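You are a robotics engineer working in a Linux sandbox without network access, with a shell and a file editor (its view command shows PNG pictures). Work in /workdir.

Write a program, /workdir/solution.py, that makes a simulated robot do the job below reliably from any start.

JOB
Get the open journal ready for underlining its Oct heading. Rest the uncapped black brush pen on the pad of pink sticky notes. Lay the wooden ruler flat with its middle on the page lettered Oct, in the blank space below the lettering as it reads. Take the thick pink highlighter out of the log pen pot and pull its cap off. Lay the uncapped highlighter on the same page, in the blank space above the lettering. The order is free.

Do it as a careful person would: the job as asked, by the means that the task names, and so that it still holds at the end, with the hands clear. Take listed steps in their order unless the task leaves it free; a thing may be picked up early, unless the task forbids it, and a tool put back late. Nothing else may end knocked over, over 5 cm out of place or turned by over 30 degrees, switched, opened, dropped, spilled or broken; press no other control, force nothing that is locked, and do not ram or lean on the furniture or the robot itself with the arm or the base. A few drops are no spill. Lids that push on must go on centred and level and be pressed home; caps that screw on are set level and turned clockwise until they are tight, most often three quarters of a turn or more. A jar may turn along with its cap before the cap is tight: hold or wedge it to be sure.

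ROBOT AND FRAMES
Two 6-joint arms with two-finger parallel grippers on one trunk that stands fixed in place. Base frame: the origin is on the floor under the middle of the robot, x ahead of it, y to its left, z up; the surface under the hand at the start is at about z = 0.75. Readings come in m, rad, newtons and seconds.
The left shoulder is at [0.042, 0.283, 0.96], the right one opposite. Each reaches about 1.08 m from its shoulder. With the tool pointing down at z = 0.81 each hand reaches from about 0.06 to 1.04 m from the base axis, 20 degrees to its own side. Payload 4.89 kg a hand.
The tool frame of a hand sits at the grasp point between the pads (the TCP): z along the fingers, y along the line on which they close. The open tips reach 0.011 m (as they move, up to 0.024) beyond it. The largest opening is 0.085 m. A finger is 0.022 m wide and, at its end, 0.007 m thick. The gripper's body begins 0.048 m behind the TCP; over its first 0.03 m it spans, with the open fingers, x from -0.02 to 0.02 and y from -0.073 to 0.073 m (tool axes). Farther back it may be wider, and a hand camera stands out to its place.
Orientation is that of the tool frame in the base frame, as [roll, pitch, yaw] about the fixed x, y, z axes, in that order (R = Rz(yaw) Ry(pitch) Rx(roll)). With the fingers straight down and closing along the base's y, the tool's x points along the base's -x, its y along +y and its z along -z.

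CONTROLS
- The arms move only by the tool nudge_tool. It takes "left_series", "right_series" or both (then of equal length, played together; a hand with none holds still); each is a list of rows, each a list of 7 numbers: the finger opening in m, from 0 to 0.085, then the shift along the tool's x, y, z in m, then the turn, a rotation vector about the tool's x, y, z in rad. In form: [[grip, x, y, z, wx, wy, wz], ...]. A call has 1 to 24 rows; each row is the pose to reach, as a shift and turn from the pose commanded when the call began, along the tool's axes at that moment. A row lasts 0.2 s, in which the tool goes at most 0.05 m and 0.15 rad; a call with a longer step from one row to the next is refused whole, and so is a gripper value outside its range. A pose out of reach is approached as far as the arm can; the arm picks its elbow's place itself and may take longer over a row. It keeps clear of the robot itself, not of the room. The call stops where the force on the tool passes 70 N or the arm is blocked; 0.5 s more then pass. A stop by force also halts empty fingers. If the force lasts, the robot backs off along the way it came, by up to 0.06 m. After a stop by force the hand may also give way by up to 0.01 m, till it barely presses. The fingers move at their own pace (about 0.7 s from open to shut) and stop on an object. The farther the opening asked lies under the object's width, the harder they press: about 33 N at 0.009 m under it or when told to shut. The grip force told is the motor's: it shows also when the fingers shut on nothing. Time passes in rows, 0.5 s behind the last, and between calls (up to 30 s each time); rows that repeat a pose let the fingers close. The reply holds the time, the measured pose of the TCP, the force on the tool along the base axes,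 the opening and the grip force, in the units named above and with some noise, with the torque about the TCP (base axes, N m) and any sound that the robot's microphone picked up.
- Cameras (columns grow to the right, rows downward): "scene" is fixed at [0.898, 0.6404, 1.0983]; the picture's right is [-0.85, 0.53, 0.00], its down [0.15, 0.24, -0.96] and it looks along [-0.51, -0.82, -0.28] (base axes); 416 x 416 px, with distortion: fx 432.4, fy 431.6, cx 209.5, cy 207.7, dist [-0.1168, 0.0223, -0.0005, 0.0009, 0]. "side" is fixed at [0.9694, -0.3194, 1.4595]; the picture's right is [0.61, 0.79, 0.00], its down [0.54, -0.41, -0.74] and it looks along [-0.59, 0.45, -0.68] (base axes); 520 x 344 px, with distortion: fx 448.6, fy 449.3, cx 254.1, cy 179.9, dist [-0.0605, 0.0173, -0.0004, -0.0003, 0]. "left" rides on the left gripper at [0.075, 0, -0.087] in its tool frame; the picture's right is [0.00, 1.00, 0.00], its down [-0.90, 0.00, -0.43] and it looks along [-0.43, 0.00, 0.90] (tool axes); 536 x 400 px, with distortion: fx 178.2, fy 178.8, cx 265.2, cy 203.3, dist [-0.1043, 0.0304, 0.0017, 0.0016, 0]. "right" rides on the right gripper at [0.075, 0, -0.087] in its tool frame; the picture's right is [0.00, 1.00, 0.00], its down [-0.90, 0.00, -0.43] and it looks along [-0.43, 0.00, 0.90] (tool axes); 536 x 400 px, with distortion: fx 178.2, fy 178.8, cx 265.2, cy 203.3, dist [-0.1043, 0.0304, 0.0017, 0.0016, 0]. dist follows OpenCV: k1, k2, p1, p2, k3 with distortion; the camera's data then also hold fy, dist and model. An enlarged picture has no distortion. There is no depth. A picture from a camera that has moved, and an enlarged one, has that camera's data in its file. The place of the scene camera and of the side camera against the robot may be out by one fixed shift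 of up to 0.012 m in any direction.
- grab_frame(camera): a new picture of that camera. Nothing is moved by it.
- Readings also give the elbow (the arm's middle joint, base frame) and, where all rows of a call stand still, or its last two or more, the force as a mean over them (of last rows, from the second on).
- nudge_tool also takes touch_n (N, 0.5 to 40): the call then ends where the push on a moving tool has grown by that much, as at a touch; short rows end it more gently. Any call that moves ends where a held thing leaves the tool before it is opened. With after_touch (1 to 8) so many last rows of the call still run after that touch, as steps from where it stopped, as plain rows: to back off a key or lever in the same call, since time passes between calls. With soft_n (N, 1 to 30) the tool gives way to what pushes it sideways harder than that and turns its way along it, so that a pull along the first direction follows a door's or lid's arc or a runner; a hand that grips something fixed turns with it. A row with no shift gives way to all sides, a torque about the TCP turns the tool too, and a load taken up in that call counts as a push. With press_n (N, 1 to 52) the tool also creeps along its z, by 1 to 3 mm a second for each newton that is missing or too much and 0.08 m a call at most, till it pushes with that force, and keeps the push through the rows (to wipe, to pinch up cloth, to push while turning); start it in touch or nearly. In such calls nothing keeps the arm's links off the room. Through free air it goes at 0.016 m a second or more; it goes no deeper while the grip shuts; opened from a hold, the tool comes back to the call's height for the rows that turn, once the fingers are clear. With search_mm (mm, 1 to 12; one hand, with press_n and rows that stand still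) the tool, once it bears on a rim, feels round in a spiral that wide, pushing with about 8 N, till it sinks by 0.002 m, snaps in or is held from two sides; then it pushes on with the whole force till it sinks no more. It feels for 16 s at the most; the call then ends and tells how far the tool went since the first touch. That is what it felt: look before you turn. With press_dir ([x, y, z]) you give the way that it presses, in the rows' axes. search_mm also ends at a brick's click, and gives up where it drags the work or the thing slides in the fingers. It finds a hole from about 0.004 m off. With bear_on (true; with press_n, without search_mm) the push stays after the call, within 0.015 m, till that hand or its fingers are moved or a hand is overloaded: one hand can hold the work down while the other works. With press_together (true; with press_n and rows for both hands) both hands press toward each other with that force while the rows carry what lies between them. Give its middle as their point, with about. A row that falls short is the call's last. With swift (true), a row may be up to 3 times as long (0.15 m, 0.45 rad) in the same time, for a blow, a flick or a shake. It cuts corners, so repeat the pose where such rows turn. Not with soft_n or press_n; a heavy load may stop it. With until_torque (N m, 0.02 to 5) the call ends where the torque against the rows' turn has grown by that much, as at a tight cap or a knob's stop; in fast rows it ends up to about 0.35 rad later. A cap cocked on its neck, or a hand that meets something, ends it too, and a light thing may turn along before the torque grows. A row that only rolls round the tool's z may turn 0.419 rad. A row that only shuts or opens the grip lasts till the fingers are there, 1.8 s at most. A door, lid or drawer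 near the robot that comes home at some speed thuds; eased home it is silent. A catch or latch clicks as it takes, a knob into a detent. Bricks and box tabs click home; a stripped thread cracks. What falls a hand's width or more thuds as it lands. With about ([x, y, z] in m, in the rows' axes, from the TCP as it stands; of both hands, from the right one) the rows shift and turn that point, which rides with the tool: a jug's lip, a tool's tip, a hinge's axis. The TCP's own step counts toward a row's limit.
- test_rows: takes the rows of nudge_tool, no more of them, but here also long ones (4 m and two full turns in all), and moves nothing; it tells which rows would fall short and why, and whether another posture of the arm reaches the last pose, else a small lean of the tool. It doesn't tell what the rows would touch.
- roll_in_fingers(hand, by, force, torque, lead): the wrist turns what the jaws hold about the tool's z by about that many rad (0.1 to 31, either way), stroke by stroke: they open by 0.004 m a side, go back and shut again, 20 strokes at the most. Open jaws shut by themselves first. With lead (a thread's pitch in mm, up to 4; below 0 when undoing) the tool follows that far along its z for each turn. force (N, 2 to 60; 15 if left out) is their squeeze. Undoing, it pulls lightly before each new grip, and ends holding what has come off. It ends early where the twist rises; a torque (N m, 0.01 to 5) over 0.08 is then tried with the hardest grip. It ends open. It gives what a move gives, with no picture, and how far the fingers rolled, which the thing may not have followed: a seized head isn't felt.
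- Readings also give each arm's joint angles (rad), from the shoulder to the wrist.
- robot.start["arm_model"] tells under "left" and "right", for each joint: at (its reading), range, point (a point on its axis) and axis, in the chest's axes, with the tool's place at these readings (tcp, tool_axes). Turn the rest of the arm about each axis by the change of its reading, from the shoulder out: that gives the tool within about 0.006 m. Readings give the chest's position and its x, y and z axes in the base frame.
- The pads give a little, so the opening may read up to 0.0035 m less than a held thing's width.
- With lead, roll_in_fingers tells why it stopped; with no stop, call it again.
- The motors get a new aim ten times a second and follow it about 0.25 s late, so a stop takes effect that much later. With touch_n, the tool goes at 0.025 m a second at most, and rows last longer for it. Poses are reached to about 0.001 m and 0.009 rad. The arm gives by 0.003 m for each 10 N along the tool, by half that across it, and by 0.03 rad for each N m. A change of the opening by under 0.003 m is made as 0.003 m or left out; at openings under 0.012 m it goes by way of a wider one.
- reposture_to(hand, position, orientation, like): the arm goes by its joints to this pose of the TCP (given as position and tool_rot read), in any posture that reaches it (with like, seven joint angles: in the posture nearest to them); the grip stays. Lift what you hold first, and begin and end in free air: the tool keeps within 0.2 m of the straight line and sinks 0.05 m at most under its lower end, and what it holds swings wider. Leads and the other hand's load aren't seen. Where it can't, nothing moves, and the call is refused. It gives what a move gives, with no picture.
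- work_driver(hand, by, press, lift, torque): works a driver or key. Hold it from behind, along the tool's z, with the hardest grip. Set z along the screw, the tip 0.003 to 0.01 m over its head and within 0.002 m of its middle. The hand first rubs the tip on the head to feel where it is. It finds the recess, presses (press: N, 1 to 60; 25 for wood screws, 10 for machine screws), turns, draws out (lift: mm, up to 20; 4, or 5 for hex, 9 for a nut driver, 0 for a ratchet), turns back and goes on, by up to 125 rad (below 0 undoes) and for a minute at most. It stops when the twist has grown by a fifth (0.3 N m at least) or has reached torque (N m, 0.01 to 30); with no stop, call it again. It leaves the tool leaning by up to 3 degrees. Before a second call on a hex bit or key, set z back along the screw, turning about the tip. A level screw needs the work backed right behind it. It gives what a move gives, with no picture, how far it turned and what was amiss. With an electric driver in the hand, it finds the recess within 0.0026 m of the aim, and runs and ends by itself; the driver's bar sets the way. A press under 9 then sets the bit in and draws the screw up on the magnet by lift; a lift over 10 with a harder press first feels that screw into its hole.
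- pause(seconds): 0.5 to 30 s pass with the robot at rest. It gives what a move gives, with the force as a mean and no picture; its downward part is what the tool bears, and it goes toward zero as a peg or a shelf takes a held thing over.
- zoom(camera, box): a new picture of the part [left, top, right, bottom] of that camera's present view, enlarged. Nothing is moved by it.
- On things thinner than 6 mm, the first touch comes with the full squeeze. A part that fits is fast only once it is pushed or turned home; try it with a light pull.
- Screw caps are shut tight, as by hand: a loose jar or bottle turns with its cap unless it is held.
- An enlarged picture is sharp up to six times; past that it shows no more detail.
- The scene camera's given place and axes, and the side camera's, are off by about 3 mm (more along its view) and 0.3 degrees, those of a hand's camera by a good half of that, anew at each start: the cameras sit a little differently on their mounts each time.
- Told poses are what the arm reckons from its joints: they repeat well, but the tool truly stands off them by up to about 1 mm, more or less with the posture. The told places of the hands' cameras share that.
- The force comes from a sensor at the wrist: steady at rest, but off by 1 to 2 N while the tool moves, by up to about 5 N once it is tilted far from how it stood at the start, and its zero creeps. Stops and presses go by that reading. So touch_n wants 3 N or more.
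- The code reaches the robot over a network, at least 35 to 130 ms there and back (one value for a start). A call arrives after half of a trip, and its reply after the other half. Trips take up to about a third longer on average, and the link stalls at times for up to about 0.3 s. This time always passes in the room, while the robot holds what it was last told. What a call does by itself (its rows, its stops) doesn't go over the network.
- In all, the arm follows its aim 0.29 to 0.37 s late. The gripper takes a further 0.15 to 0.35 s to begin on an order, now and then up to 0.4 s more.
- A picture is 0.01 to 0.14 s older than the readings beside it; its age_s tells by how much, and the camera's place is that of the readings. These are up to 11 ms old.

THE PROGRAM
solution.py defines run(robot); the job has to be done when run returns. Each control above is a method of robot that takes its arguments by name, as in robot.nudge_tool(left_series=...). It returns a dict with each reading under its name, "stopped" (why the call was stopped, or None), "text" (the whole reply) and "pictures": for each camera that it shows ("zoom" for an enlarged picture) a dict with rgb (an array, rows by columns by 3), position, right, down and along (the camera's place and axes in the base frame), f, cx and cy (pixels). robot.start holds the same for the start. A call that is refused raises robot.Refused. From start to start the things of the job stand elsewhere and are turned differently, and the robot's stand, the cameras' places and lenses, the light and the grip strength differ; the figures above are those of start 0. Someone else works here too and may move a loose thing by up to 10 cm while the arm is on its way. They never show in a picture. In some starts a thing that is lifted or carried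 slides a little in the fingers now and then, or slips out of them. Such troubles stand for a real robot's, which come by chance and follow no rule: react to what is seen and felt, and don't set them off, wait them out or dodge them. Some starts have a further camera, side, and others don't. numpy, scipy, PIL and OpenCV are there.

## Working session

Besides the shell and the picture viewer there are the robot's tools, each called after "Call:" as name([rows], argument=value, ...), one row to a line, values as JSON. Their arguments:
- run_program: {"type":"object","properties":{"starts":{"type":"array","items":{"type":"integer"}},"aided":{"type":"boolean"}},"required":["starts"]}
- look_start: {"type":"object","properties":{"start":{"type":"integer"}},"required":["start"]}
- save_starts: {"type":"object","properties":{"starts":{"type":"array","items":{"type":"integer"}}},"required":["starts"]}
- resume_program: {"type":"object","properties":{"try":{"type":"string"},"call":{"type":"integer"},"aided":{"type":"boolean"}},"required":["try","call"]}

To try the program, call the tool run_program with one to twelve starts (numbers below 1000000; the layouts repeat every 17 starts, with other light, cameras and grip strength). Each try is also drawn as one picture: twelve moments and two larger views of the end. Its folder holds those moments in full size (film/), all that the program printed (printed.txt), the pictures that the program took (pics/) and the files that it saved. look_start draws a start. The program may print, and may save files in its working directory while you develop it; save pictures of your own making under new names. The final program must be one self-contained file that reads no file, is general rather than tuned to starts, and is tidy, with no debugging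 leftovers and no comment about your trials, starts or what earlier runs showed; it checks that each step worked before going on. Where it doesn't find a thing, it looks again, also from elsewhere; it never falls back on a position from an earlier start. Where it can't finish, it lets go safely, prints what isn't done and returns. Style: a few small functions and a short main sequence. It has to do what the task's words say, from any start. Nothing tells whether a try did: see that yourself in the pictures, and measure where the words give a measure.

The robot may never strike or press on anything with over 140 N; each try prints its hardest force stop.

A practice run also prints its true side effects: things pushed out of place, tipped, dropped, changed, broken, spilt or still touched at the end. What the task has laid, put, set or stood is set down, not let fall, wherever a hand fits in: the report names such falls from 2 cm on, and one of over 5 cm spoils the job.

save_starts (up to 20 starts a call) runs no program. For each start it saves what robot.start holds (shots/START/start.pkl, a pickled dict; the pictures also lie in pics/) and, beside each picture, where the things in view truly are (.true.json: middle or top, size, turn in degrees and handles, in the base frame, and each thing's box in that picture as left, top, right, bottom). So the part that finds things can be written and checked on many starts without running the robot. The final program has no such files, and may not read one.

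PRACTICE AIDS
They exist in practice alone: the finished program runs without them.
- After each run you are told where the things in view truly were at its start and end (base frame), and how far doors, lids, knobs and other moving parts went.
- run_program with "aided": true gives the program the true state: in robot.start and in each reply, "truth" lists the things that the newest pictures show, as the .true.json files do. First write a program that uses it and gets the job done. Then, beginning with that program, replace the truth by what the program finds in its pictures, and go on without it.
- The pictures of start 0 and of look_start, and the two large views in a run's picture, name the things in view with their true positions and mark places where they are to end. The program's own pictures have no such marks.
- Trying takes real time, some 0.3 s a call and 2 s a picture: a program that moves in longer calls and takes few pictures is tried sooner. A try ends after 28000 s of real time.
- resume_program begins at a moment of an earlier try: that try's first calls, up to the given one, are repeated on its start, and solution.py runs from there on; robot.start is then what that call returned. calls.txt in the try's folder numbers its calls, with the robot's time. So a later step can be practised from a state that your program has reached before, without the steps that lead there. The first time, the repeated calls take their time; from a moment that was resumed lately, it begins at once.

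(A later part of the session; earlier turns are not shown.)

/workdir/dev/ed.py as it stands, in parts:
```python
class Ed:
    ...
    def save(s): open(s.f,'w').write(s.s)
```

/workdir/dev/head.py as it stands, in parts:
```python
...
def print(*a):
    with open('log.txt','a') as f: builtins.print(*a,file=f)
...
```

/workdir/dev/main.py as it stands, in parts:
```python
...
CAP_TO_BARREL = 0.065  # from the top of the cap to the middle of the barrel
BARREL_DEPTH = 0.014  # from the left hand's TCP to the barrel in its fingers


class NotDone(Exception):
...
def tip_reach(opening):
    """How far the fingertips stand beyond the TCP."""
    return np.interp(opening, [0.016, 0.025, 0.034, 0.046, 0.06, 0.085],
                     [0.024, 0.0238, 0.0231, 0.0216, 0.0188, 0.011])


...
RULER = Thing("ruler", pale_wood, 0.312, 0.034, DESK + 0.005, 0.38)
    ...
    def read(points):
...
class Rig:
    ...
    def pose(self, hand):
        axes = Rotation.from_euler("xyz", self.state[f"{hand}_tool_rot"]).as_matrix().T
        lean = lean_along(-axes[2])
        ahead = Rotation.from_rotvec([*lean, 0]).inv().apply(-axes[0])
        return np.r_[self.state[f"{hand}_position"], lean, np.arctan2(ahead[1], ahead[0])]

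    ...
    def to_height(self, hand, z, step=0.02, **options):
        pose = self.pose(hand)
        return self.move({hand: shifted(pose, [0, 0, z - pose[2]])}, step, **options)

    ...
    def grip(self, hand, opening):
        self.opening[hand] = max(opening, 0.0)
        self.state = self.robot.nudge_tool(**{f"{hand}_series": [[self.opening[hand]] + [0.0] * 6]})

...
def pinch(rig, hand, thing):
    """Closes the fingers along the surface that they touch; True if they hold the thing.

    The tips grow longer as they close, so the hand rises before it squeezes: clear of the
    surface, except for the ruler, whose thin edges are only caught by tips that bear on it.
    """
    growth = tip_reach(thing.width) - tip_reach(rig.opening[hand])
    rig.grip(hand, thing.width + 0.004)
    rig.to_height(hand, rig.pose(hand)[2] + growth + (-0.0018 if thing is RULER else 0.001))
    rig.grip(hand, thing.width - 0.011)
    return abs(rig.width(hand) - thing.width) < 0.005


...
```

Call:
run_program(starts=[9,102,105,108,110,111], aided=true)

```text
start 9: the program ran to its end; ended at 2786 s after 1504 calls; force stops 12, the hardest at 98 N; side effects: none; picture: runs/029_start9/film.png
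truly, at the start (base frame, m): purple-ink brush pen middle [0.628, -0.008, 0.761], turned -1.0 degrees; sticky notes middle [0.321, -0.242, 0.755], turned -126.0 degrees; ruler middle [0.364, 0.31, 0.751], turned 50.0 degrees; october page foot space top [0.592, 0.08, 0.757], turned -90.0 degrees; pink highlighter middle [0.73, -0.023, 0.818], turned 77.0 degrees; october page heading space top [0.728, 0.08, 0.757], turned -90.0 degrees; striped planet sticker middle [0.571, 0.179, 0.766], turned -90.0 degrees; tracker page fold middle [0.656, 0.191, 0.766], turned to -0.6 degrees (shut 0.0, open 60.0); tracker page fold middle [0.656, 0.167, 0.764], turned to 0.0 degrees (shut 0.0, open 60.0); tracker page fold middle [0.656, 0.231, 0.763], turned to 0.8 degrees (shut 0.0, open 60.0); tracker page middle [0.656, 0.155, 0.761], turned to -0.3 degrees (shut 0.0, open 124.0); journal cover middle [0.655, 0.223, 0.753], turned to -0.0 degrees (shut 179.0, open 0.0); pink highlighter cap middle [0.725, -0.015, 0.866], turned 77.0 degrees; tracker page fold middle [0.656, 0.272, 0.759], turned to 0.9 degrees (shut 0.0, open 60.0); macaron sticker middle [0.612, 0.329, 0.759], turned -91.0 degrees; october page middle [0.655, 0.079, 0.757], turned to -0.0 degrees (shut 0.0, open 178.0)
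truly, at the end (base frame, m): purple-ink brush pen middle [0.321, -0.24, 0.765], turned -2.0 degrees; sticky notes middle [0.321, -0.242, 0.755], turned -126.0 degrees; ruler middle [0.591, 0.055, 0.759], turned 86.0 degrees; october page foot space top [0.603, 0.076, 0.757], turned -88.0 degrees; pink highlighter middle [0.73, -0.022, 0.818], turned 77.0 degrees; october page heading space top [0.739, 0.081, 0.757], turned -88.0 degrees; washi tape roll middle [0.585, 0.468, 0.757], turned -20.0 degrees; sticker pack end flap middle [0.585, 0.366, 0.759], turned to -0.0 degrees (shut 0.0, open 178.0); gold tassel middle [0.553, 0.345, 0.751], turned -70.0 degrees; sticker sheet fold middle [0.591, 0.365, 0.758], turned to 0.9 degrees (shut 0.0, open 70.0); cupcake sticker middle [0.608, 0.398, 0.759], turned -94.0 degrees; thermal printer design dial middle [0.679, -0.402, 0.807], turned to -0.0 degrees (shut -45.0, open 45.0); cheesecake sticker middle [0.607, 0.368, 0.759], turned -94.0 degrees; orange star sticker middle [0.611, 0.527, 0.75], turned -97.0 degrees; macaron sticker middle [0.612, 0.329, 0.759], turned -91.0 degrees; sticker book cover middle [0.62, 0.345, 0.757], turned to -0.0 degrees (shut 0.0, open 175.0)
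truly, parts that move: tracker page fold turns from 0 (shut) to 60 (open) degrees: -0.6 at the start, -0.6 to -0.6 on the way, -0.6 at the end; tracker page fold turns from 0 (shut) to 60 (open) degrees: 0 at the start, 0 to 0 on the way, 0 at the end; tracker page fold turns from 0 (shut) to 60 (open) degrees: 0.8 at the start, 0.8 to 0.8 on the way, 0.8 at the end; tracker page turns from 0 (shut) to 124 (open) degrees: -0.3 at the start, -34.5 to -0.3 on the way, -24.3 at the end; journal cover turns from 179 (shut) to 0 (open) degrees: -0 at the start, -0 to -0 on the way, 0 at the end; tracker page fold turns from 0 (shut) to 60 (open) degrees: 0.9 at the start, 0.9 to 0.9 on the way, 0.9 at the end; october page turns from 0 (shut) to 178 (open) degrees: -0 at the start, -0 to -0 on the way, -0 at the end; thermal printer design dial turns from -45 (shut) to 45 (open) degrees: -0 at the start, -0 to -0 on the way, -0 at the end

start 102: the program ran to its end; ended at 2499 s after 1324 calls; force stops 0; side effects: ruler was let fall 3 cm into its place; picture: runs/029_start102/film.png
truly, at the start (base frame, m): purple-ink brush pen middle [0.628, 0.042, 0.761], turned -1.0 degrees; sticky notes middle [0.479, -0.021, 0.755], turned 26.0 degrees; ruler middle [0.366, 0.023, 0.751], turned -85.0 degrees; october page foot space top [0.592, 0.13, 0.757], turned -90.0 degrees; pink highlighter middle [0.73, 0.027, 0.818], turned 77.0 degrees; october page heading space top [0.728, 0.13, 0.757], turned -90.0 degrees; pencil middle [0.61, -0.2, 0.754], turned -12.0 degrees; purple pen cap middle [0.601, -0.112, 0.755], turned 32.0 degrees; thermal printer design dial middle [0.679, -0.352, 0.807], turned to -0.0 degrees (shut -45.0, open 45.0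); ice cream sticker middle [0.667, 0.385, 0.758], turned -94.0 degrees; tracker page fold middle [0.656, 0.322, 0.759], turned to 0.9 degrees (shut 0.0, open 60.0); earth sticker middle [0.675, 0.296, 0.762], turned -90.0 degrees; tracker page fold middle [0.656, 0.281, 0.763], turned to 0.8 degrees (shut 0.0, open 60.0); clear sticker sheet middle [0.668, 0.41, 0.758], turned -94.0 degrees; macaron sticker middle [0.612, 0.379, 0.759], turned -91.0 degrees; sticker pack middle [0.682, 0.41, 0.755], turned -94.0 degrees
truly, at the end (base frame, m): purple-ink brush pen middle [0.249, -0.041, 0.755], turned 9.0 degrees; sticky notes middle [0.477, -0.022, 0.755], turned 24.0 degrees; ruler middle [0.5, 0.07, 0.751], turned -68.0 degrees; october page foot space top [0.576, 0.119, 0.757], turned -91.0 degrees; pink highlighter middle [0.73, 0.024, 0.817], turned 80.0 degrees; october page heading space top [0.712, 0.117, 0.757], turned -91.0 degrees; gold tassel middle [0.553, 0.395, 0.751], turned -70.0 degrees; sticker pack end flap middle [0.585, 0.416, 0.759], turned to -0.0 degrees (shut 0.0, open 178.0); cherry sticker middle [0.586, 0.406, 0.758], turned -94.0 degrees; sticker sheet fold middle [0.591, 0.415, 0.758], turned to 0.9 degrees (shut 0.0, open 70.0); washi tape roll middle [0.585, 0.518, 0.757], turned -20.0 degrees; cupcake sticker middle [0.608, 0.448, 0.759], turned -94.0 degrees; cheesecake sticker middle [0.607, 0.418, 0.759], turned -94.0 degrees; macaron sticker middle [0.612, 0.379, 0.759], turned -91.0 degrees; sticker sheet fold middle [0.622, 0.413, 0.758], turned to 1.7 degrees (shut 0.0, open 70.0); sticker book cover middle [0.62, 0.395, 0.757], turned to -0.0 degrees (shut 0.0, open 175.0)
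truly, parts that move: thermal printer design dial turns from -45 (shut) to 45 (open) degrees: -0 at the start, -0 to -0 on the way, -0 at the end; tracker page fold turns from 0 (shut) to 60 (open) degrees: 0.9 at the start, 0.9 to 0.9 on the way, 0.9 at the end; tracker page fold turns from 0 (shut) to 60 (open) degrees: 0.8 at the start, 0.8 to 0.8 on the way, 0.8 at the end; tracker page fold turns from 0 (shut) to 60 (open) degrees: 0 at the start, 0 to 0 on the way, 0 at the end; tracker page fold turns from 0 (shut) to 60 (open) degrees: -0.6 at the start, -0.6 to -0.6 on the way, -0.6 at the end; tracker page turns from 0 (shut) to 124 (open) degrees: -0.3 at the start, -32.1 to -0.3 on the way, -4 at the end; october page turns from 0 (shut) to 178 (open) degrees: -0 at the start, -0 to -0 on the way, -0 at the end; thermal printer lid turns from 0 (shut) to 105 (open) degrees: -0 at the start, -0 to -0 on the way, -0 at the end

start 105: the program ran to its end; ended at 2973 s after 1526 calls; force stops 6, the hardest at 90 N; side effects: none; picture: runs/029_start105/film.png
truly, at the start (base frame, m): purple-ink brush pen middle [0.628, -0.008, 0.761], turned -1.0 degrees; sticky notes middle [0.331, -0.365, 0.755], turned -14.0 degrees; ruler middle [0.367, 0.351, 0.751], turned 119.0 degrees; october page foot space top [0.592, 0.08, 0.757], turned -90.0 degrees; pink highlighter middle [0.73, -0.023, 0.818], turned 77.0 degrees; october page heading space top [0.728, 0.08, 0.757], turned -90.0 degrees; thermal printer design dial middle [0.679, -0.402, 0.807], turned to -0.0 degrees (shut -45.0, open 45.0); print key middle [0.677, -0.43, 0.802], slid to -0.0 (shut 0.0, open 0.002); pencil middle [0.61, -0.25, 0.754], turned -12.0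 degrees; striped planet sticker middle [0.571, 0.179, 0.766], turned -90.0 degrees; thermal printer lid middle [0.749, -0.43, 0.805], turned to -0.0 degrees (shut 0.0, open 105.0); tracker page fold middle [0.656, 0.231, 0.763], turned to 0.8 degrees (shut 0.0, open 60.0); tracker page fold middle [0.656, 0.191, 0.766], turned to -0.6 degrees (shut 0.0, open 60.0); tracker page fold middle [0.656, 0.167, 0.764], turned to 0.0 degrees (shut 0.0, open 60.0); thermal printer middle [0.692, -0.43, 0.778], turned -90.0 degrees; tracker page fold middle [0.656, 0.272, 0.759], turned to 0.9 degrees (shut 0.0, open 60.0)
truly, at the end (base frame, m): purple-ink brush pen middle [0.331, -0.362, 0.765], turned 0.0 degrees; sticky notes middle [0.331, -0.365, 0.755], turned -14.0 degrees; ruler middle [0.591, 0.053, 0.759], turned 67.0 degrees; october page foot space top [0.612, 0.078, 0.757], turned -87.0 degrees; pink highlighter middle [0.73, -0.022, 0.818], turned 77.0 degrees; october page heading space top [0.748, 0.086, 0.757], turned -87.0 degrees; washi tape roll middle [0.585, 0.468, 0.757], turned -20.0 degrees; sticker pack end flap middle [0.585, 0.365, 0.759], turned to -0.0 degrees (shut 0.0, open 178.0); gold tassel middle [0.553, 0.345, 0.751], turned -70.0 degrees; sticker sheet fold middle [0.591, 0.365, 0.758], turned to 0.9 degrees (shut 0.0, open 70.0); cupcake sticker middle [0.607, 0.398, 0.759], turned -92.0 degrees; print key middle [0.677, -0.43, 0.802], slid to -0.0 (shut 0.0, open 0.002); thermal printer design dial middle [0.679, -0.402, 0.807], turned to -0.0 degrees (shut -45.0, open 45.0); cheesecake sticker middle [0.607, 0.368, 0.759], turned -92.0 degrees; orange star sticker middle [0.611, 0.527, 0.75], turned -97.0 degrees; sticker sheet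 fold middle [0.622, 0.363, 0.758], turned to 1.7 degrees (shut 0.0, open 70.0)
truly, parts that move: thermal printer design dial turns from -45 (shut) to 45 (open) degrees: -0 at the start, -0 to -0 on the way, -0 at the end; print key slides from 0 (shut) to 2 (open) mm: -0 at the start, -0 to -0 on the way, -0 at the end; thermal printer lid turns from 0 (shut) to 105 (open) degrees: -0 at the start, -0 to -0 on the way, -0 at the end; tracker page fold turns from 0 (shut) to 60 (open) degrees: 0.8 at the start, 0.8 to 0.8 on the way, 0.8 at the end; tracker page fold turns from 0 (shut) to 60 (open) degrees: -0.6 at the start, -0.6 to -0.6 on the way, -0.6 at the end; tracker page fold turns from 0 (shut) to 60 (open) degrees: 0 at the start, 0 to 0 on the way, 0 at the end; tracker page fold turns from 0 (shut) to 60 (open) degrees: 0.9 at the start, 0.9 to 0.9 on the way, 0.9 at the end; tracker page turns from 0 (shut) to 124 (open) degrees: -0.3 at the start, -28.6 to -0.3 on the way, -22.1 at the end

start 108: the program ran to its end; ended at 2667 s after 1445 calls; force stops 0; side effects: none; picture: runs/029_start108/film.png
truly, at the start (base frame, m): purple-ink brush pen middle [0.628, -0.008, 0.761], turned -1.0 degrees; sticky notes middle [0.333, -0.18, 0.755], turned -140.0 degrees; ruler middle [0.43, 0.084, 0.751], turned -89.0 degrees; october page foot space top [0.592, 0.08, 0.757], turned -90.0 degrees; pink highlighter middle [0.73, -0.023, 0.818], turned 77.0 degrees; october page heading space top [0.728, 0.08, 0.757], turned -90.0 degrees; striped planet sticker middle [0.571, 0.179, 0.766], turned -90.0 degrees; tracker page fold middle [0.656, 0.191, 0.766], turned to -0.6 degrees (shut 0.0, open 60.0); tracker page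 fold middle [0.656, 0.231, 0.763], turned to 0.8 degrees (shut 0.0, open 60.0); tracker page fold middle [0.656, 0.167, 0.764], turned to 0.0 degrees (shut 0.0, open 60.0); earth sticker middle [0.675, 0.246, 0.762], turned -90.0 degrees; tracker page fold middle [0.656, 0.272, 0.759], turned to 0.9 degrees (shut 0.0, open 60.0); journal cover middle [0.655, 0.223, 0.753], turned to -0.0 degrees (shut 179.0, open 0.0); tracker page middle [0.656, 0.155, 0.761], turned to -0.3 degrees (shut 0.0, open 124.0); macaron sticker middle [0.612, 0.329, 0.759], turned -91.0 degrees; sticker book cover middle [0.62, 0.345, 0.757], turned to -0.0 degrees (shut 0.0, open 175.0)
truly, at the end (base frame, m): purple-ink brush pen middle [0.335, -0.176, 0.765], turned 0.0 degrees; sticky notes middle [0.333, -0.18, 0.755], turned -140.0 degrees; ruler middle [0.593, 0.055, 0.759], turned -112.0 degrees; october page foot space top [0.618, 0.078, 0.757], turned -86.0 degrees; pink highlighter middle [0.73, -0.022, 0.818], turned 77.0 degrees; october page heading space top [0.754, 0.089, 0.757], turned -86.0 degrees; washi tape roll middle [0.585, 0.468, 0.757], turned -20.0 degrees; sticker pack end flap middle [0.585, 0.366, 0.759], turned to -0.0 degrees (shut 0.0, open 178.0); gold tassel middle [0.553, 0.345, 0.751], turned -70.0 degrees; cherry sticker middle [0.586, 0.356, 0.758], turned -91.0 degrees; sticker sheet fold middle [0.591, 0.365, 0.758], turned to 0.9 degrees (shut 0.0, open 70.0); thermal printer power switch middle [0.675, -0.449, 0.805], slid to 0.0 (shut 0.0, open 0.01); cupcake sticker middle [0.606, 0.399, 0.759], turned -91.0 degrees; print key middle [0.677, -0.43, 0.802], slid to -0.0 (shut 0.0, open 0.002); thermal printer design dial middle [0.679, -0.402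, 0.807], turned to -0.0 degrees (shut -45.0, open 45.0); cheesecake sticker middle [0.606, 0.369, 0.759], turned -91.0 degrees
truly, parts that move: tracker page fold turns from 0 (shut) to 60 (open) degrees: -0.6 at the start, -0.6 to -0.6 on the way, -0.6 at the end; tracker page fold turns from 0 (shut) to 60 (open) degrees: 0.8 at the start, 0.8 to 0.9 on the way, 0.9 at the end; tracker page fold turns from 0 (shut) to 60 (open) degrees: 0 at the start, 0 to 0 on the way, 0 at the end; tracker page fold turns from 0 (shut) to 60 (open) degrees: 0.9 at the start, 0.9 to 0.9 on the way, 0.9 at the end; journal cover turns from 179 (shut) to 0 (open) degrees: -0 at the start, -0 to -0 on the way, 0 at the end; tracker page turns from 0 (shut) to 124 (open) degrees: -0.3 at the start, -32.8 to -0.3 on the way, -22.8 at the end; sticker book cover turns from 0 (shut) to 175 (open) degrees: -0 at the start, -0 to -0 on the way, -0 at the end; thermal printer design dial turns from -45 (shut) to 45 (open) degrees: -0 at the start, -0 to -0 on the way, -0 at the end

start 110: the program ran to its end; ended at 2783 s after 1447 calls; force stops 0; side effects: none; picture: runs/029_start110/film.png
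truly, at the start (base frame, m): purple-ink brush pen middle [0.628, -0.008, 0.761], turned -1.0 degrees; sticky notes middle [0.358, -0.04, 0.755], turned 114.0 degrees; ruler middle [0.392, 0.165, 0.751], turned -122.0 degrees; october page foot space top [0.592, 0.08, 0.757], turned -90.0 degrees; pink highlighter middle [0.73, -0.023, 0.818], turned 77.0 degrees; october page heading space top [0.728, 0.08, 0.757], turned -90.0 degrees; coral sunburst sticker middle [0.569, 0.205, 0.766], turned -90.0 degrees; striped planet sticker middle [0.571, 0.179, 0.766], turned -90.0 degrees; purple pen cap middle [0.601, -0.162, 0.755], turned 32.0 degrees; tracker page fold middle [0.656, 0.191, 0.766], turned to -0.6 degrees (shut 0.0, open 60.0); tracker page fold middle [0.656, 0.231, 0.763], turned to 0.8 degrees (shut 0.0, open 60.0); pencil middle [0.61, -0.25, 0.754], turned -12.0 degrees; pink highlighter cap middle [0.725, -0.015, 0.866], turned 77.0 degrees; tracker page fold middle [0.656, 0.167, 0.764], turned to 0.0 degrees (shut 0.0, open 60.0); earth sticker middle [0.675, 0.246, 0.762], turned -90.0 degrees; tracker page fold middle [0.656, 0.272, 0.759], turned to 0.9 degrees (shut 0.0, open 60.0)
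truly, at the end (base frame, m): purple-ink brush pen middle [0.512, -0.197, 0.755], turned 131.0 degrees; sticky notes middle [0.358, -0.04, 0.755], turned 114.0 degrees; ruler middle [0.59, 0.056, 0.759], turned -114.0 degrees; october page foot space top [0.597, 0.079, 0.757], turned -89.0 degrees; pink highlighter middle [0.73, -0.022, 0.818], turned 77.0 degrees; october page heading space top [0.733, 0.081, 0.757], turned -89.0 degrees; washi tape roll middle [0.585, 0.468, 0.757], turned -20.0 degrees; sticker pack end flap middle [0.585, 0.366, 0.759], turned to -0.0 degrees (shut 0.0, open 178.0); gold tassel middle [0.553, 0.345, 0.751], turned -70.0 degrees; sticker sheet fold middle [0.591, 0.365, 0.758], turned to 0.9 degrees (shut 0.0, open 70.0); cupcake sticker middle [0.608, 0.398, 0.759], turned -94.0 degrees; thermal printer design dial middle [0.679, -0.402, 0.807], turned to -0.0 degrees (shut -45.0, open 45.0); cheesecake sticker middle [0.607, 0.368, 0.759], turned -94.0 degrees; orange star sticker middle [0.611, 0.527, 0.75], turned -97.0 degrees; sticker sheet fold middle [0.622, 0.363, 0.758], turned to 1.7 degrees (shut 0.0, open 70.0); macaron sticker middle [0.612, 0.329, 0.759], turned -91.0 degrees
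truly, parts that move: tracker page fold turns from 0 (shut) to 60 (open) degrees: -0.6 at the start, -0.6 to -0.6 on the way, -0.6 at the end; tracker page fold turns from 0 (shut) to 60 (open) degrees: 0.8 at the start, 0.8 to 1 on the way, 1 at the end; tracker page fold turns from 0 (shut) to 60 (open) degrees: 0 at the start, 0 to 0 on the way, 0 at the end; tracker page fold turns from 0 (shut) to 60 (open) degrees: 0.9 at the start, 0.9 to 0.9 on the way, 0.9 at the end; tracker page turns from 0 (shut) to 124 (open) degrees: -0.3 at the start, -32.6 to -0.3 on the way, -23.1 at the end; thermal printer design dial turns from -45 (shut) to 45 (open) degrees: -0 at the start, -0 to -0 on the way, -0 at the end; journal cover turns from 179 (shut) to 0 (open) degrees: -0 at the start, -0 to -0 on the way, 0 at the end; sticker pack end flap turns from 0 (shut) to 178 (open) degrees: -0 at the start, -0 to -0 on the way, -0 at the end

start 111: the program ran to its end; ended at 2774 s after 1516 calls; force stops 11, the hardest at 110 N; side effects: none; picture: runs/029_start111/film.png
truly, at the start (base frame, m): purple-ink brush pen middle [0.628, -0.008, 0.761], turned -1.0 degrees; sticky notes middle [0.321, -0.242, 0.755], turned -126.0 degrees; ruler middle [0.364, 0.31, 0.751], turned 50.0 degrees; october page foot space top [0.592, 0.08, 0.757], turned -90.0 degrees; pink highlighter middle [0.73, -0.023, 0.818], turned 77.0 degrees; october page heading space top [0.728, 0.08, 0.757], turned -90.0 degrees; pink highlighter cap middle [0.725, -0.015, 0.866], turned 77.0 degrees; purple pen cap middle [0.601, -0.162, 0.755], turned 32.0 degrees; pencil middle [0.61, -0.25, 0.754], turned -12.0 degrees; gold tassel middle [0.553, 0.345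, 0.751], turned -70.0 degrees; sticker pack end flap middle [0.585, 0.366, 0.759], turned to -0.0 degrees (shut 0.0, open 178.0); macaron sticker middle [0.612, 0.329, 0.759], turned -91.0 degrees; sticker sheet fold middle [0.591, 0.365, 0.758], turned to 0.9 degrees (shut 0.0, open 70.0); striped planet sticker middle [0.571, 0.179, 0.766], turned -90.0 degrees; cheesecake sticker middle [0.607, 0.368, 0.759], turned -94.0 degrees; sticker book cover middle [0.62, 0.345, 0.757], turned to -0.0 degrees (shut 0.0, open 175.0)
truly, at the end (base frame, m): purple-ink brush pen middle [0.319, -0.241, 0.765], turned -1.0 degrees; sticky notes middle [0.321, -0.242, 0.755], turned -126.0 degrees; ruler middle [0.594, 0.056, 0.759], turned 83.0 degrees; october page foot space top [0.6, 0.079, 0.757], turned -89.0 degrees; pink highlighter middle [0.73, -0.022, 0.818], turned 77.0 degrees; october page heading space top [0.736, 0.082, 0.757], turned -89.0 degrees; washi tape roll middle [0.585, 0.468, 0.757], turned -20.0 degrees; sticker pack end flap middle [0.585, 0.366, 0.759], turned to -0.0 degrees (shut 0.0, open 178.0); gold tassel middle [0.553, 0.345, 0.751], turned -70.0 degrees; sticker sheet fold middle [0.591, 0.365, 0.758], turned to 0.9 degrees (shut 0.0, open 70.0); cupcake sticker middle [0.608, 0.398, 0.759], turned -94.0 degrees; thermal printer design dial middle [0.679, -0.402, 0.807], turned to -0.0 degrees (shut -45.0, open 45.0); cheesecake sticker middle [0.607, 0.368, 0.759], turned -94.0 degrees; orange star sticker middle [0.611, 0.527, 0.75], turned -97.0 degrees; sticker sheet fold middle [0.622, 0.363, 0.758], turned to 1.7 degrees (shut 0.0, open 70.0); macaron sticker middle [0.612, 0.329, 0.759], turned -91.0 degrees
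truly, parts that move: sticker pack end flap turns from 0 (shut) to 178 (open) degrees: -0 at the start, -0 to -0 on the way, -0 at the end; sticker sheet fold turns from 0 (shut) to 70 (open) degrees: 0.9 at the start, 0.9 to 0.9 on the way, 0.9 at the end; sticker book cover turns from 0 (shut) to 175 (open) degrees: -0 at the start, -0 to -0 on the way, -0 at the end; tracker page fold turns from 0 (shut) to 60 (open) degrees: -0.6 at the start, -0.6 to -0.6 on the way, -0.6 at the end; tracker page fold turns from 0 (shut) to 60 (open) degrees: 0 at the start, 0 to 0 on the way, 0 at the end; tracker page fold turns from 0 (shut) to 60 (open) degrees: 0.8 at the start, 0.8 to 0.8 on the way, 0.8 at the end; tracker page turns from 0 (shut) to 124 (open) degrees: -0.3 at the start, -27.5 to -0.3 on the way, -24.3 at the end; thermal printer design dial turns from -45 (shut) to 45 (open) degrees: -0 at the start, -0 to -0 on the way, -0 at the end
55 A the ruler could not be carried to its place
66 A the ruler could not be carried to its place
```

```bash
cd /workdir; cat > dev/sq.py <<'E'
import json,sys,glob,collections
T=collections.defaultdict(lambda:[0,0,0,[]])
for f in sorted(glob.glob(f'runs/{sys.argv[1]}_start*/res.txt')):
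    S=collections.defaultdict(lambda:[0,0,0,[]])
    for l in open(f):
        n,p,h,got,ok,st=json.loads(l)
        for d in (S[n],T[n,p]):
            d[0]+=1; d[1]+=not got; d[2]+=got and not ok; d[3]+=st
    print(f.split('/')[1], dict(sorted(S.items())))
for k in sorted(T): print(k,'n,miss,slip,stops',T[k])
E
python3 dev/sq.py 029
```

```text
029_start102 {'A': [24, 11, 3, []], 'C': [24, 6, 7, []], 'E': [24, 10, 4, []]}
029_start105 {'A': [24, 0, 0, [79, 90, 89, 82, 85]], 'C': [24, 0, 0, [70]], 'E': [24, 0, 0, []]}
029_start108 {'A': [24, 2, 3, []], 'C': [24, 3, 6, []], 'E': [24, 3, 3, []]}
029_start110 {'A': [24, 1, 3, []], 'C': [24, 0, 6, []], 'E': [24, 0, 7, []]}
029_start111 {'A': [22, 0, 0, [86, 80, 95, 102, 110, 74]], 'C': [24, 0, 0, [80]], 'E': [24, 0, 0, []]}
029_start9 {'A': [24, 0, 0, [82, 87, 96, 85, 78, 98]], 'C': [24, 0, 0, [71, 70, 70]], 'E': [24, 2, 0, [75, 70, 70]]}
('A', False) n,miss,slip,stops [116, 14, 9, [79, 90, 89, 82, 85, 86, 80, 95, 102, 110, 74, 82, 87, 96, 85, 78, 98]]
('A', True) n,miss,slip,stops [26, 0, 0, []]
('C', False) n,miss,slip,stops [116, 9, 16, [70, 80, 71, 70, 70]]
('C', True) n,miss,slip,stops [28, 0, 3, []]
('E', False) n,miss,slip,stops [115, 14, 12, [75, 70, 70]]
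('E', True) n,miss,slip,stops [29, 1, 2, []]
```

```bash
cd /workdir && for s in 102 108 110 9; do python3 - <<E
import json
print($s, ' '.join(n+('p' if p else '')+h[0]+('.' if ok else 'S' if got else 'M') for n,p,h,got,ok,st in map(json.loads,open('runs/029_start$s/res.txt'))))
E
done; tail -24 runs/029_start102/moves.txt | cut -c1-120; ls runs/029_start102/pics | tail -6
```

```text
102 ClS ErS El. ClS Cl. Er. ElS ArS Er. CrS Cr. ErS Cpl. Ar. AlS AlS Apl. Cr. Er. Al. Epr. Al. Al. Er. Cpl. Cl. Al. Cr. Epl. El. Cl. ClS Al. El. Al. ClS CprS Al. Cr. Cl. Epl. Al. CrS Cl. EplS ErM ElM AlM ClM AlM AlM CrM ClM ElM AlM ElM ArM AlM ErM ElM ClM ClM ElM ElM AlM ArM AlM ElM AlM ElM ClM AlM
108 Er. El. El. Ar. Apl. Al. Al. ElS ElS Cl. Al. El. Epl. ArS Er. El. Cpl. ClS Cr. El. Apr. Cl. El. ClS AlM ClM AlM ErM ClM ClM ElM ElM Al. Cl. ClS AlS Ar. Al. Al. Cr. Epl. El. Cl. El. Apr. Cr. ClS El. Cpl. Cl. Al. Ar. EplS El. El. Cl. Cpl. CrS AlS Ar. Epl. Ar. Al. Cr. Apl. Er. Ar. Al. CprS Cr. Cr. Er.
110 Cr. Cr. Al. AlM CrS Ar. Er. Cl. Apr. Cl. Cr. ElS Er. ElS Al. ElS CrS Al. El. ClS El. El. Er. Ar. Cpr. Cl. Al. Cr. Apl. Er. Cr. Al. CplS Apl. Al. ElS El. El. Cr. Cr. Epl. Cl. Al. ErS Al. Er. ClS Cl. Cpl. ErS El. El. Apl. AlS CrS Cl. Epl. Ar. ErS Ar. Epr. Cl. Al. Cl. Apr. AlS AlS El. Apl. Cl. Al. Er.
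9 Al. Al. ElM Cl. Cpl. Cl. Cl. Cl. Cpl. El. El. Al. Apl. Al. Cl. El. Apl. Cl. El. Al. Cpl. El. Cl. El. Cpl. Al. El. Al. Cpl. Cl. Cl. Al. Cpl. El. Cl. Al. Epl. El. Al. El. EplM Epl. Cl. Al. Epl. Al. El. El. Apl. Cl. Al. Al. Apl. El. El. El. Cpl. Cl. Al. Cl. Epl. Cl. El. El. Cpl. Al. Al. Al. Cpl. El. Al. Al.
2433.7 E l 1 0.038 [0.5002, 0.0689, 0.7767] [-0.2, 0.0, 0.5] 0.0375 0.0 
2434.7 E l 1 0.038 [0.5, 0.0689, 0.7778] [-0.4, -0.2, 0.4] 0.0375 0.1 
2435.8 E l 1 0.032 [0.5, 0.0689, 0.7778] [-0.4, 0.1, 0.4] 0.0315 0.1 
2436.9 E l 1 0.032 [0.4999, 0.0689, 0.7811] [-0.6, 0.2, -0.2] 0.0315 0.0 
2438.1 E l 1 0.023 [0.4999, 0.0689, 0.7811] [-0.5, 0.2, -0.1] 0.0227 0.0 
2439.6 E l 1 0.052 [0.4999, 0.0689, 0.7811] [-0.8, 0.2, -0.3] 0.0515 0.0 
2454.0 C l 19 0.052 [0.5002, 0.0698, 0.8063] [-0.5, 0.0, 0.7] 0.052 0.2 
2455.5 C l 1 0.052 [0.5003, 0.0689, 0.8064] [-0.4, 0.1, 0.5] 0.052 0.0 
2458.6 C l 15 0.052 [0.5001, 0.0689, 0.7769] [-0.7, -0.1, 1.5] 0.052 0.2 row 13 (left hand): the force on the tool chang
2459.7 C l 5 0.052 [0.5003, 0.069, 0.7768] [-1.7, -0.4, 2.5] 0.052 0.1 row 3 (left hand): the force on the tool changed 
2460.9 C l 1 0.038 [0.5003, 0.069, 0.7768] [-0.4, -0.1, 0.5] 0.0375 0.0 
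2461.9 C l 1 0.038 [0.5003, 0.069, 0.7769] [-0.5, -0.2, 0.4] 0.0375 0.0 
2463.4 C l 1 0.032 [0.5003, 0.069, 0.7774] [-0.8, -0.3, 0.3] 0.0315 0.1 
2464.4 C l 1 0.032 [0.5005, 0.0689, 0.7795] [-0.5, -0.2, -0.1] 0.0315 0.0 
2465.8 C l 1 0.023 [0.5005, 0.0689, 0.7796] [-0.4, -0.2, -0.2] 0.0227 0.1 
2467.4 C l 1 0.052 [0.5005, 0.0689, 0.7796] [-0.4, -0.3, -0.1] 0.0515 0.1 
2481.9 A l 19 0.052 [0.5003, 0.0689, 0.8064] [-0.5, -0.2, 0.9] 0.0515 0.1 
2483.5 A l 1 0.052 [0.5001, 0.069, 0.8054] [-0.6, -0.1, 0.5] 0.0515 0.0 
2486.5 A l 15 0.052 [0.5001, 0.0689, 0.7771] [-1.3, -0.2, 1.9] 0.052 0.1 row 12 (left hand): the force on the tool chang
2487.7 A l 5 0.052 [0.5001, 0.0689, 0.7771] [-0.7, -0.2, 1.7] 0.052 0.4 row 3 (left hand): the force on the tool changed
2489.2 A l 1 0.038 [0.5001, 0.0689, 0.7771] [-0.5, -0.2, 0.1] 0.038 0.1 
2490.2 A l 1 0.038 [0.5002, 0.0689, 0.7772] [-0.4, -0.2, 0.2] 0.038 0.0 
2491.8 A l 1 0.023 [0.5002, 0.069, 0.7777] [-0.6, -0.3, 0.2] 0.0227 0.2 
2493.4 A l 1 0.052 [0.5002, 0.0691, 0.7778] [-0.7, -0.2, 0.2] 0.052 0.1 
982_zoom.json
982_zoom.png
986_right.json
986_right.png
999_zoom.json
999_zoom.png
```

```bash
cd /workdir; ls runs/029_start102/pics | sort -n | tail -4; diff -q dev/main.py dev/main_v4.py; ls runs | tail -3; python3 - <<'E'
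import glob,os
from PIL import Image
def z(run):
    return sorted(glob.glob(f'runs/{run}/pics/*_zoom.png'),key=lambda p:int(os.path.basename(p).split('_')[0]))
a=z('029_start102'); b=z('029_start108')
print(len(a),len(b))
fs=[a[-1],b[-72+25],b[-72+32]]
ims=[Image.open(f).convert('RGB') for f in fs]
ims=[i.resize((520,int(520*i.height/i.width))) for i in ims]
m=Image.new('RGB',(1560,ims[0].height))
for k,i in enumerate(ims): m.paste(i,(520*k,0))
m.save('/tmp/stuck.png'); print(fs)
E
```

```text
1385_zoom.json
1385_zoom.png
1389_left.json
1389_left.png
029_start110
029_start111
029_start9
85 83
['runs/029_start102/pics/1385_zoom.png', 'runs/029_start108/pics/607_zoom.png', 'runs/029_start108/pics/724_zoom.png']
```

View /tmp/stuck.png

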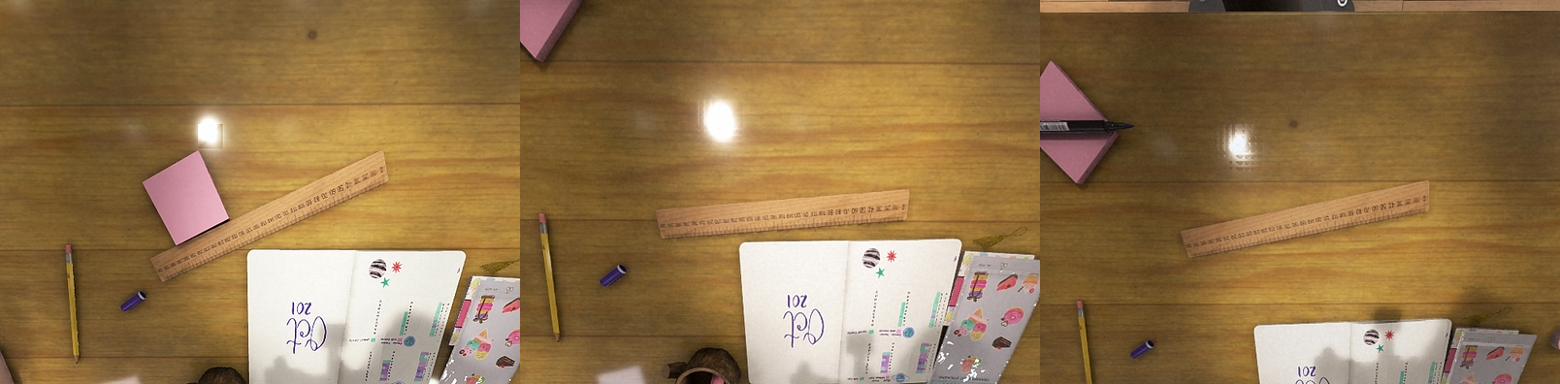

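```bash
cd /workdir && python3 - <<'E'
s=open('dev/main.py').read()
a=s.index('    The tips grow longer as they close'); b=s.index('    rig.grip(hand, thing.width - 0.011)')
s=s[:a]+'''    The tips grow longer as they close, so the hand rises clear of the surface before it squeezes.
    The ruler's thin edges are first caught lightly, while the tips still bear on the surface.
    """
    rise = tip_reach(thing.width) - tip_reach(rig.opening[hand]) + 0.001
    rig.grip(hand, thing.width + 0.004)
    if thing is RULER:
        rig.to_height(hand, rig.pose(hand)[2] + rise - BEARING_DEPTH)
        rig.grip(hand, thing.width - 0.002)
        rise = BEARING_DEPTH
    rig.to_height(hand, rig.pose(hand)[2] + rise)
'''+s[b:]
s=s.replace("BARREL_DEPTH = 0.014  # from the left hand's TCP to the barrel in its fingers\n","BARREL_DEPTH = 0.014  # from the left hand's TCP to the barrel in its fingers\nBEARING_DEPTH = 0.0028  # from fingertips clear of a surface to fingertips that bear lightly on it\n")
open('dev/main.py','w').write(s)
E
cp dev/main.py solution.py; python3 -c "import ast;ast.parse(open('solution.py').read())"; diff dev/main_v4.py solution.py
```

```text
41a42
> BEARING_DEPTH = 0.0028  # from fingertips clear of a surface to fingertips that bear lightly on it
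524,525c525,526
<     The tips grow longer as they close, so the hand rises before it squeezes: clear of the
<     surface, except for the ruler, whose thin edges are only caught by tips that bear on it.
---
>     The tips grow longer as they close, so the hand rises clear of the surface before it squeezes.
>     The ruler's thin edges are first caught lightly, while the tips still bear on the surface.
527c528
<     growth = tip_reach(thing.width) - tip_reach(rig.opening[hand])
---
>     rise = tip_reach(thing.width) - tip_reach(rig.opening[hand]) + 0.001
529c530,534
<     rig.to_height(hand, rig.pose(hand)[2] + growth + (-0.0018 if thing is RULER else 0.001))
---
>     if thing is RULER:
>         rig.to_height(hand, rig.pose(hand)[2] + rise - BEARING_DEPTH)
>         rig.grip(hand, thing.width - 0.002)
>         rise = BEARING_DEPTH
>     rig.to_height(hand, rig.pose(hand)[2] + rise)
```

Call:
run_program(starts=[119,120,121,122,123,124,125,126,127,128,129,130])

```text
start 119: the program ran to its end; ended at 246 s after 128 calls; force stops 0; side effects: none; picture: runs/030_start119/film.png
truly, at the start (base frame, m): purple-ink brush pen middle [0.628, 0.042, 0.761], turned -1.0 degrees; sticky notes middle [0.479, -0.021, 0.755], turned 26.0 degrees; ruler middle [0.366, 0.023, 0.751], turned -85.0 degrees; october page foot space top [0.592, 0.13, 0.757], turned -90.0 degrees; pink highlighter middle [0.73, 0.027, 0.818], turned 77.0 degrees; october page heading space top [0.728, 0.13, 0.757], turned -90.0 degrees; coral sunburst sticker middle [0.569, 0.255, 0.766], turned -90.0 degrees; gold tassel middle [0.553, 0.395, 0.751], turned -70.0 degrees; sticker pack end flap middle [0.585, 0.416, 0.759], turned to -0.0 degrees (shut 0.0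, open 178.0); macaron sticker middle [0.612, 0.379, 0.759], turned -91.0 degrees; striped planet sticker middle [0.571, 0.229, 0.766], turned -90.0 degrees; sticker sheet fold middle [0.591, 0.415, 0.758], turned to 0.9 degrees (shut 0.0, open 70.0); cheesecake sticker middle [0.607, 0.418, 0.759], turned -94.0 degrees; sticker book cover middle [0.62, 0.395, 0.757], turned to -0.0 degrees (shut 0.0, open 175.0); sticker book middle [0.62, 0.395, 0.753], turned -94.0 degrees; sticker sheet fold middle [0.622, 0.413, 0.758], turned to 1.7 degrees (shut 0.0, open 70.0)
truly, at the end (base frame, m): purple-ink brush pen middle [0.476, -0.018, 0.765], turned 8.0 degrees; sticky notes middle [0.479, -0.021, 0.755], turned 26.0 degrees; ruler middle [0.59, 0.104, 0.759], turned -90.0 degrees; october page foot space top [0.592, 0.13, 0.757], turned -90.0 degrees; pink highlighter middle [0.728, 0.13, 0.765], turned 180.0 degrees; october page heading space top [0.728, 0.13, 0.757], turned -90.0 degrees; gold tassel middle [0.553, 0.395, 0.751], turned -70.0 degrees; sticker pack end flap middle [0.585, 0.416, 0.759], turned to -0.0 degrees (shut 0.0, open 178.0); sticker sheet fold middle [0.591, 0.415, 0.758], turned to 0.9 degrees (shut 0.0, open 70.0); washi tape roll middle [0.585, 0.518, 0.757], turned -20.0 degrees; cupcake sticker middle [0.608, 0.448, 0.759], turned -94.0 degrees; cheesecake sticker middle [0.607, 0.418, 0.759], turned -94.0 degrees; macaron sticker middle [0.612, 0.379, 0.759], turned -91.0 degrees; sticker sheet fold middle [0.622, 0.413, 0.758], turned to 1.7 degrees (shut 0.0, open 70.0); sticker book cover middle [0.62, 0.395, 0.757], turned to -0.0 degrees (shut 0.0, open 175.0); sticker book middle [0.62, 0.395, 0.753], turned -94.0 degrees
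truly, parts that move: sticker pack end flap turns from 0 (shut) to 178 (open) degrees: -0 at the start, -0 to -0 on the way, -0 at the end; sticker sheet fold turns from 0 (shut) to 70 (open) degrees: 0.9 at the start, 0.9 to 0.9 on the way, 0.9 at the end; sticker book cover turns from 0 (shut) to 175 (open) degrees: -0 at the start, -0 to -0 on the way, -0 at the end; sticker sheet fold turns from 0 (shut) to 70 (open) degrees: 1.7 at the start, 1.7 to 1.7 on the way, 1.7 at the end; tracker page fold turns from 0 (shut) to 60 (open) degrees: 0 at the start, 0 to 0 on the way, 0 at the end; tracker page fold turns from 0 (shut) to 60 (open) degrees: -0.6 at the start, -0.6 to -0.6 on the way, -0.6 at the end; tracker page turns from 0 (shut) to 124 (open) degrees: -0.3 at the start, -25.4 to -0.3 on the way, -23.7 at the end; thermal printer design dial turns from -45 (shut) to 45 (open) degrees: -0 at the start, -0 to -0 on the way, -0 at the end
Done.

start 120: the program ran to its end; ended at 234 s after 124 calls; force stops 0; side effects: none; picture: runs/030_start120/film.png
truly, at the start (base frame, m): purple-ink brush pen middle [0.678, -0.008, 0.761], turned -1.0 degrees; sticky notes middle [0.538, -0.153, 0.755], turned -12.0 degrees; ruler middle [0.412, 0.266, 0.751], turned -164.0 degrees; october page foot space top [0.642, 0.08, 0.757], turned -90.0 degrees; pink highlighter middle [0.78, -0.023, 0.818], turned 77.0 degrees; october page heading space top [0.778, 0.08, 0.757], turned -90.0 degrees; striped planet sticker middle [0.621, 0.179, 0.766], turned -90.0 degrees; pencil middle [0.66, -0.25, 0.754], turned -12.0 degrees; gold tassel middle [0.603, 0.345, 0.751], turned -70.0 degrees; purple pen cap middle [0.651, -0.162, 0.755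], turned 32.0 degrees; sticker pack end flap middle [0.635, 0.366, 0.759], turned to -0.0 degrees (shut 0.0, open 178.0); macaron sticker middle [0.662, 0.329, 0.759], turned -91.0 degrees; sticker sheet fold middle [0.641, 0.365, 0.758], turned to 0.9 degrees (shut 0.0, open 70.0); pink highlighter cap middle [0.775, -0.015, 0.866], turned 77.0 degrees; thermal printer design dial middle [0.729, -0.402, 0.807], turned to -0.0 degrees (shut -45.0, open 45.0); cheesecake sticker middle [0.657, 0.368, 0.759], turned -94.0 degrees
truly, at the end (base frame, m): purple-ink brush pen middle [0.537, -0.149, 0.765], turned -1.0 degrees; sticky notes middle [0.538, -0.153, 0.755], turned -12.0 degrees; ruler middle [0.64, 0.056, 0.759], turned -90.0 degrees; october page foot space top [0.642, 0.08, 0.757], turned -90.0 degrees; pink highlighter middle [0.775, 0.064, 0.765], turned 180.0 degrees; october page heading space top [0.778, 0.08, 0.757], turned -90.0 degrees; washi tape roll middle [0.635, 0.468, 0.757], turned -20.0 degrees; gold tassel middle [0.603, 0.345, 0.751], turned -70.0 degrees; sticker pack end flap middle [0.635, 0.366, 0.759], turned to -0.0 degrees (shut 0.0, open 178.0); cherry sticker middle [0.636, 0.356, 0.758], turned -94.0 degrees; sticker sheet fold middle [0.641, 0.365, 0.758], turned to 0.9 degrees (shut 0.0, open 70.0); cupcake sticker middle [0.658, 0.398, 0.759], turned -94.0 degrees; cheesecake sticker middle [0.657, 0.368, 0.759], turned -94.0 degrees; thermal printer design dial middle [0.729, -0.402, 0.807], turned to -0.0 degrees (shut -45.0, open 45.0); sticker sheet fold middle [0.672, 0.363, 0.758], turned to 1.7 degrees (shut 0.0, open 70.0); macaron sticker middle [0.662, 0.329, 0.759], turned -91.0 degrees
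truly, parts that move: sticker pack end flap turns from 0 (shut) to 178 (open) degrees: -0 at the start, -0 to -0 on the way, -0 at the end; sticker sheet fold turns from 0 (shut) to 70 (open) degrees: 0.9 at the start, 0.9 to 0.9 on the way, 0.9 at the end; thermal printer design dial turns from -45 (shut) to 45 (open) degrees: -0 at the start, -0 to -0 on the way, -0 at the end; tracker page fold turns from 0 (shut) to 60 (open) degrees: -0.6 at the start, -0.6 to -0.6 on the way, -0.6 at the end; tracker page fold turns from 0 (shut) to 60 (open) degrees: 0 at the start, 0 to 0 on the way, 0 at the end; tracker page fold turns from 0 (shut) to 60 (open) degrees: 0.8 at the start, 0.8 to 0.8 on the way, 0.8 at the end; tracker page turns from 0 (shut) to 124 (open) degrees: -0.3 at the start, -25 to -0.3 on the way, -23.6 at the end; journal cover turns from 179 (shut) to 0 (open) degrees: -0 at the start, -0 to -0 on the way, -0 at the end
Done.

start 121: the program ran to its end; ended at 297 s after 163 calls; force stops 0; side effects: none; picture: runs/030_start121/film.png
truly, at the start (base frame, m): purple-ink brush pen middle [0.628, -0.008, 0.761], turned -1.0 degrees; sticky notes middle [0.441, -0.129, 0.755], turned -113.0 degrees; ruler middle [0.342, 0.201, 0.751], turned -85.0 degrees; october page foot space top [0.592, 0.08, 0.757], turned -90.0 degrees; pink highlighter middle [0.73, -0.023, 0.818], turned 77.0 degrees; october page heading space top [0.728, 0.08, 0.757], turned -90.0 degrees; pencil middle [0.61, -0.25, 0.754], turned -12.0 degrees; purple pen cap middle [0.601, -0.162, 0.755], turned 32.0 degrees; macaron sticker middle [0.612, 0.329, 0.759], turned -91.0 degrees; sticker pack end flap middle [0.585, 0.366, 0.759],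 turned to -0.0 degrees (shut 0.0, open 178.0); thermal printer design dial middle [0.679, -0.402, 0.807], turned to -0.0 degrees (shut -45.0, open 45.0); gold tassel middle [0.553, 0.345, 0.751], turned -70.0 degrees; sticker sheet fold middle [0.591, 0.365, 0.758], turned to 0.9 degrees (shut 0.0, open 70.0); sticker book cover middle [0.62, 0.345, 0.757], turned to -0.0 degrees (shut 0.0, open 175.0); cheesecake sticker middle [0.607, 0.368, 0.759], turned -94.0 degrees; striped planet sticker middle [0.571, 0.179, 0.766], turned -90.0 degrees
truly, at the end (base frame, m): purple-ink brush pen middle [0.44, -0.124, 0.765], turned -1.0 degrees; sticky notes middle [0.441, -0.129, 0.755], turned -113.0 degrees; ruler middle [0.592, 0.055, 0.759], turned -90.0 degrees; october page foot space top [0.592, 0.08, 0.757], turned -90.0 degrees; pink highlighter middle [0.728, 0.085, 0.765], turned 180.0 degrees; october page heading space top [0.728, 0.08, 0.757], turned -90.0 degrees; washi tape roll middle [0.585, 0.468, 0.757], turned -20.0 degrees; sticker pack end flap middle [0.585, 0.366, 0.759], turned to -0.0 degrees (shut 0.0, open 178.0); gold tassel middle [0.553, 0.345, 0.751], turned -70.0 degrees; cherry sticker middle [0.586, 0.356, 0.758], turned -94.0 degrees; sticker sheet fold middle [0.591, 0.365, 0.758], turned to 0.9 degrees (shut 0.0, open 70.0); cupcake sticker middle [0.608, 0.398, 0.759], turned -94.0 degrees; thermal printer design dial middle [0.679, -0.402, 0.807], turned to -0.0 degrees (shut -45.0, open 45.0); cheesecake sticker middle [0.607, 0.368, 0.759], turned -94.0 degrees; orange star sticker middle [0.611, 0.527, 0.75], turned -97.0 degrees; sticker sheet fold middle [0.622, 0.363, 0.758], turned to 1.7 degrees (shut 0.0, open 70.0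)
truly, parts that move: sticker pack end flap turns from 0 (shut) to 178 (open) degrees: -0 at the start, -0 to -0 on the way, -0 at the end; thermal printer design dial turns from -45 (shut) to 45 (open) degrees: -0 at the start, -0 to -0 on the way, -0 at the end; sticker sheet fold turns from 0 (shut) to 70 (open) degrees: 0.9 at the start, 0.9 to 0.9 on the way, 0.9 at the end; sticker book cover turns from 0 (shut) to 175 (open) degrees: -0 at the start, -0 to -0 on the way, -0 at the end; tracker page fold turns from 0 (shut) to 60 (open) degrees: -0.6 at the start, -0.6 to -0.6 on the way, -0.6 at the end; tracker page fold turns from 0 (shut) to 60 (open) degrees: 0 at the start, 0 to 0 on the way, 0 at the end; tracker page fold turns from 0 (shut) to 60 (open) degrees: 0.8 at the start, 0.8 to 0.8 on the way, 0.8 at the end; tracker page turns from 0 (shut) to 124 (open) degrees: -0.3 at the start, -29.2 to -0.3 on the way, -25.9 at the end
Done.

start 122: the program ran to its end; ended at 245 s after 129 calls; force stops 0; side effects: none; picture: runs/030_start122/film.png
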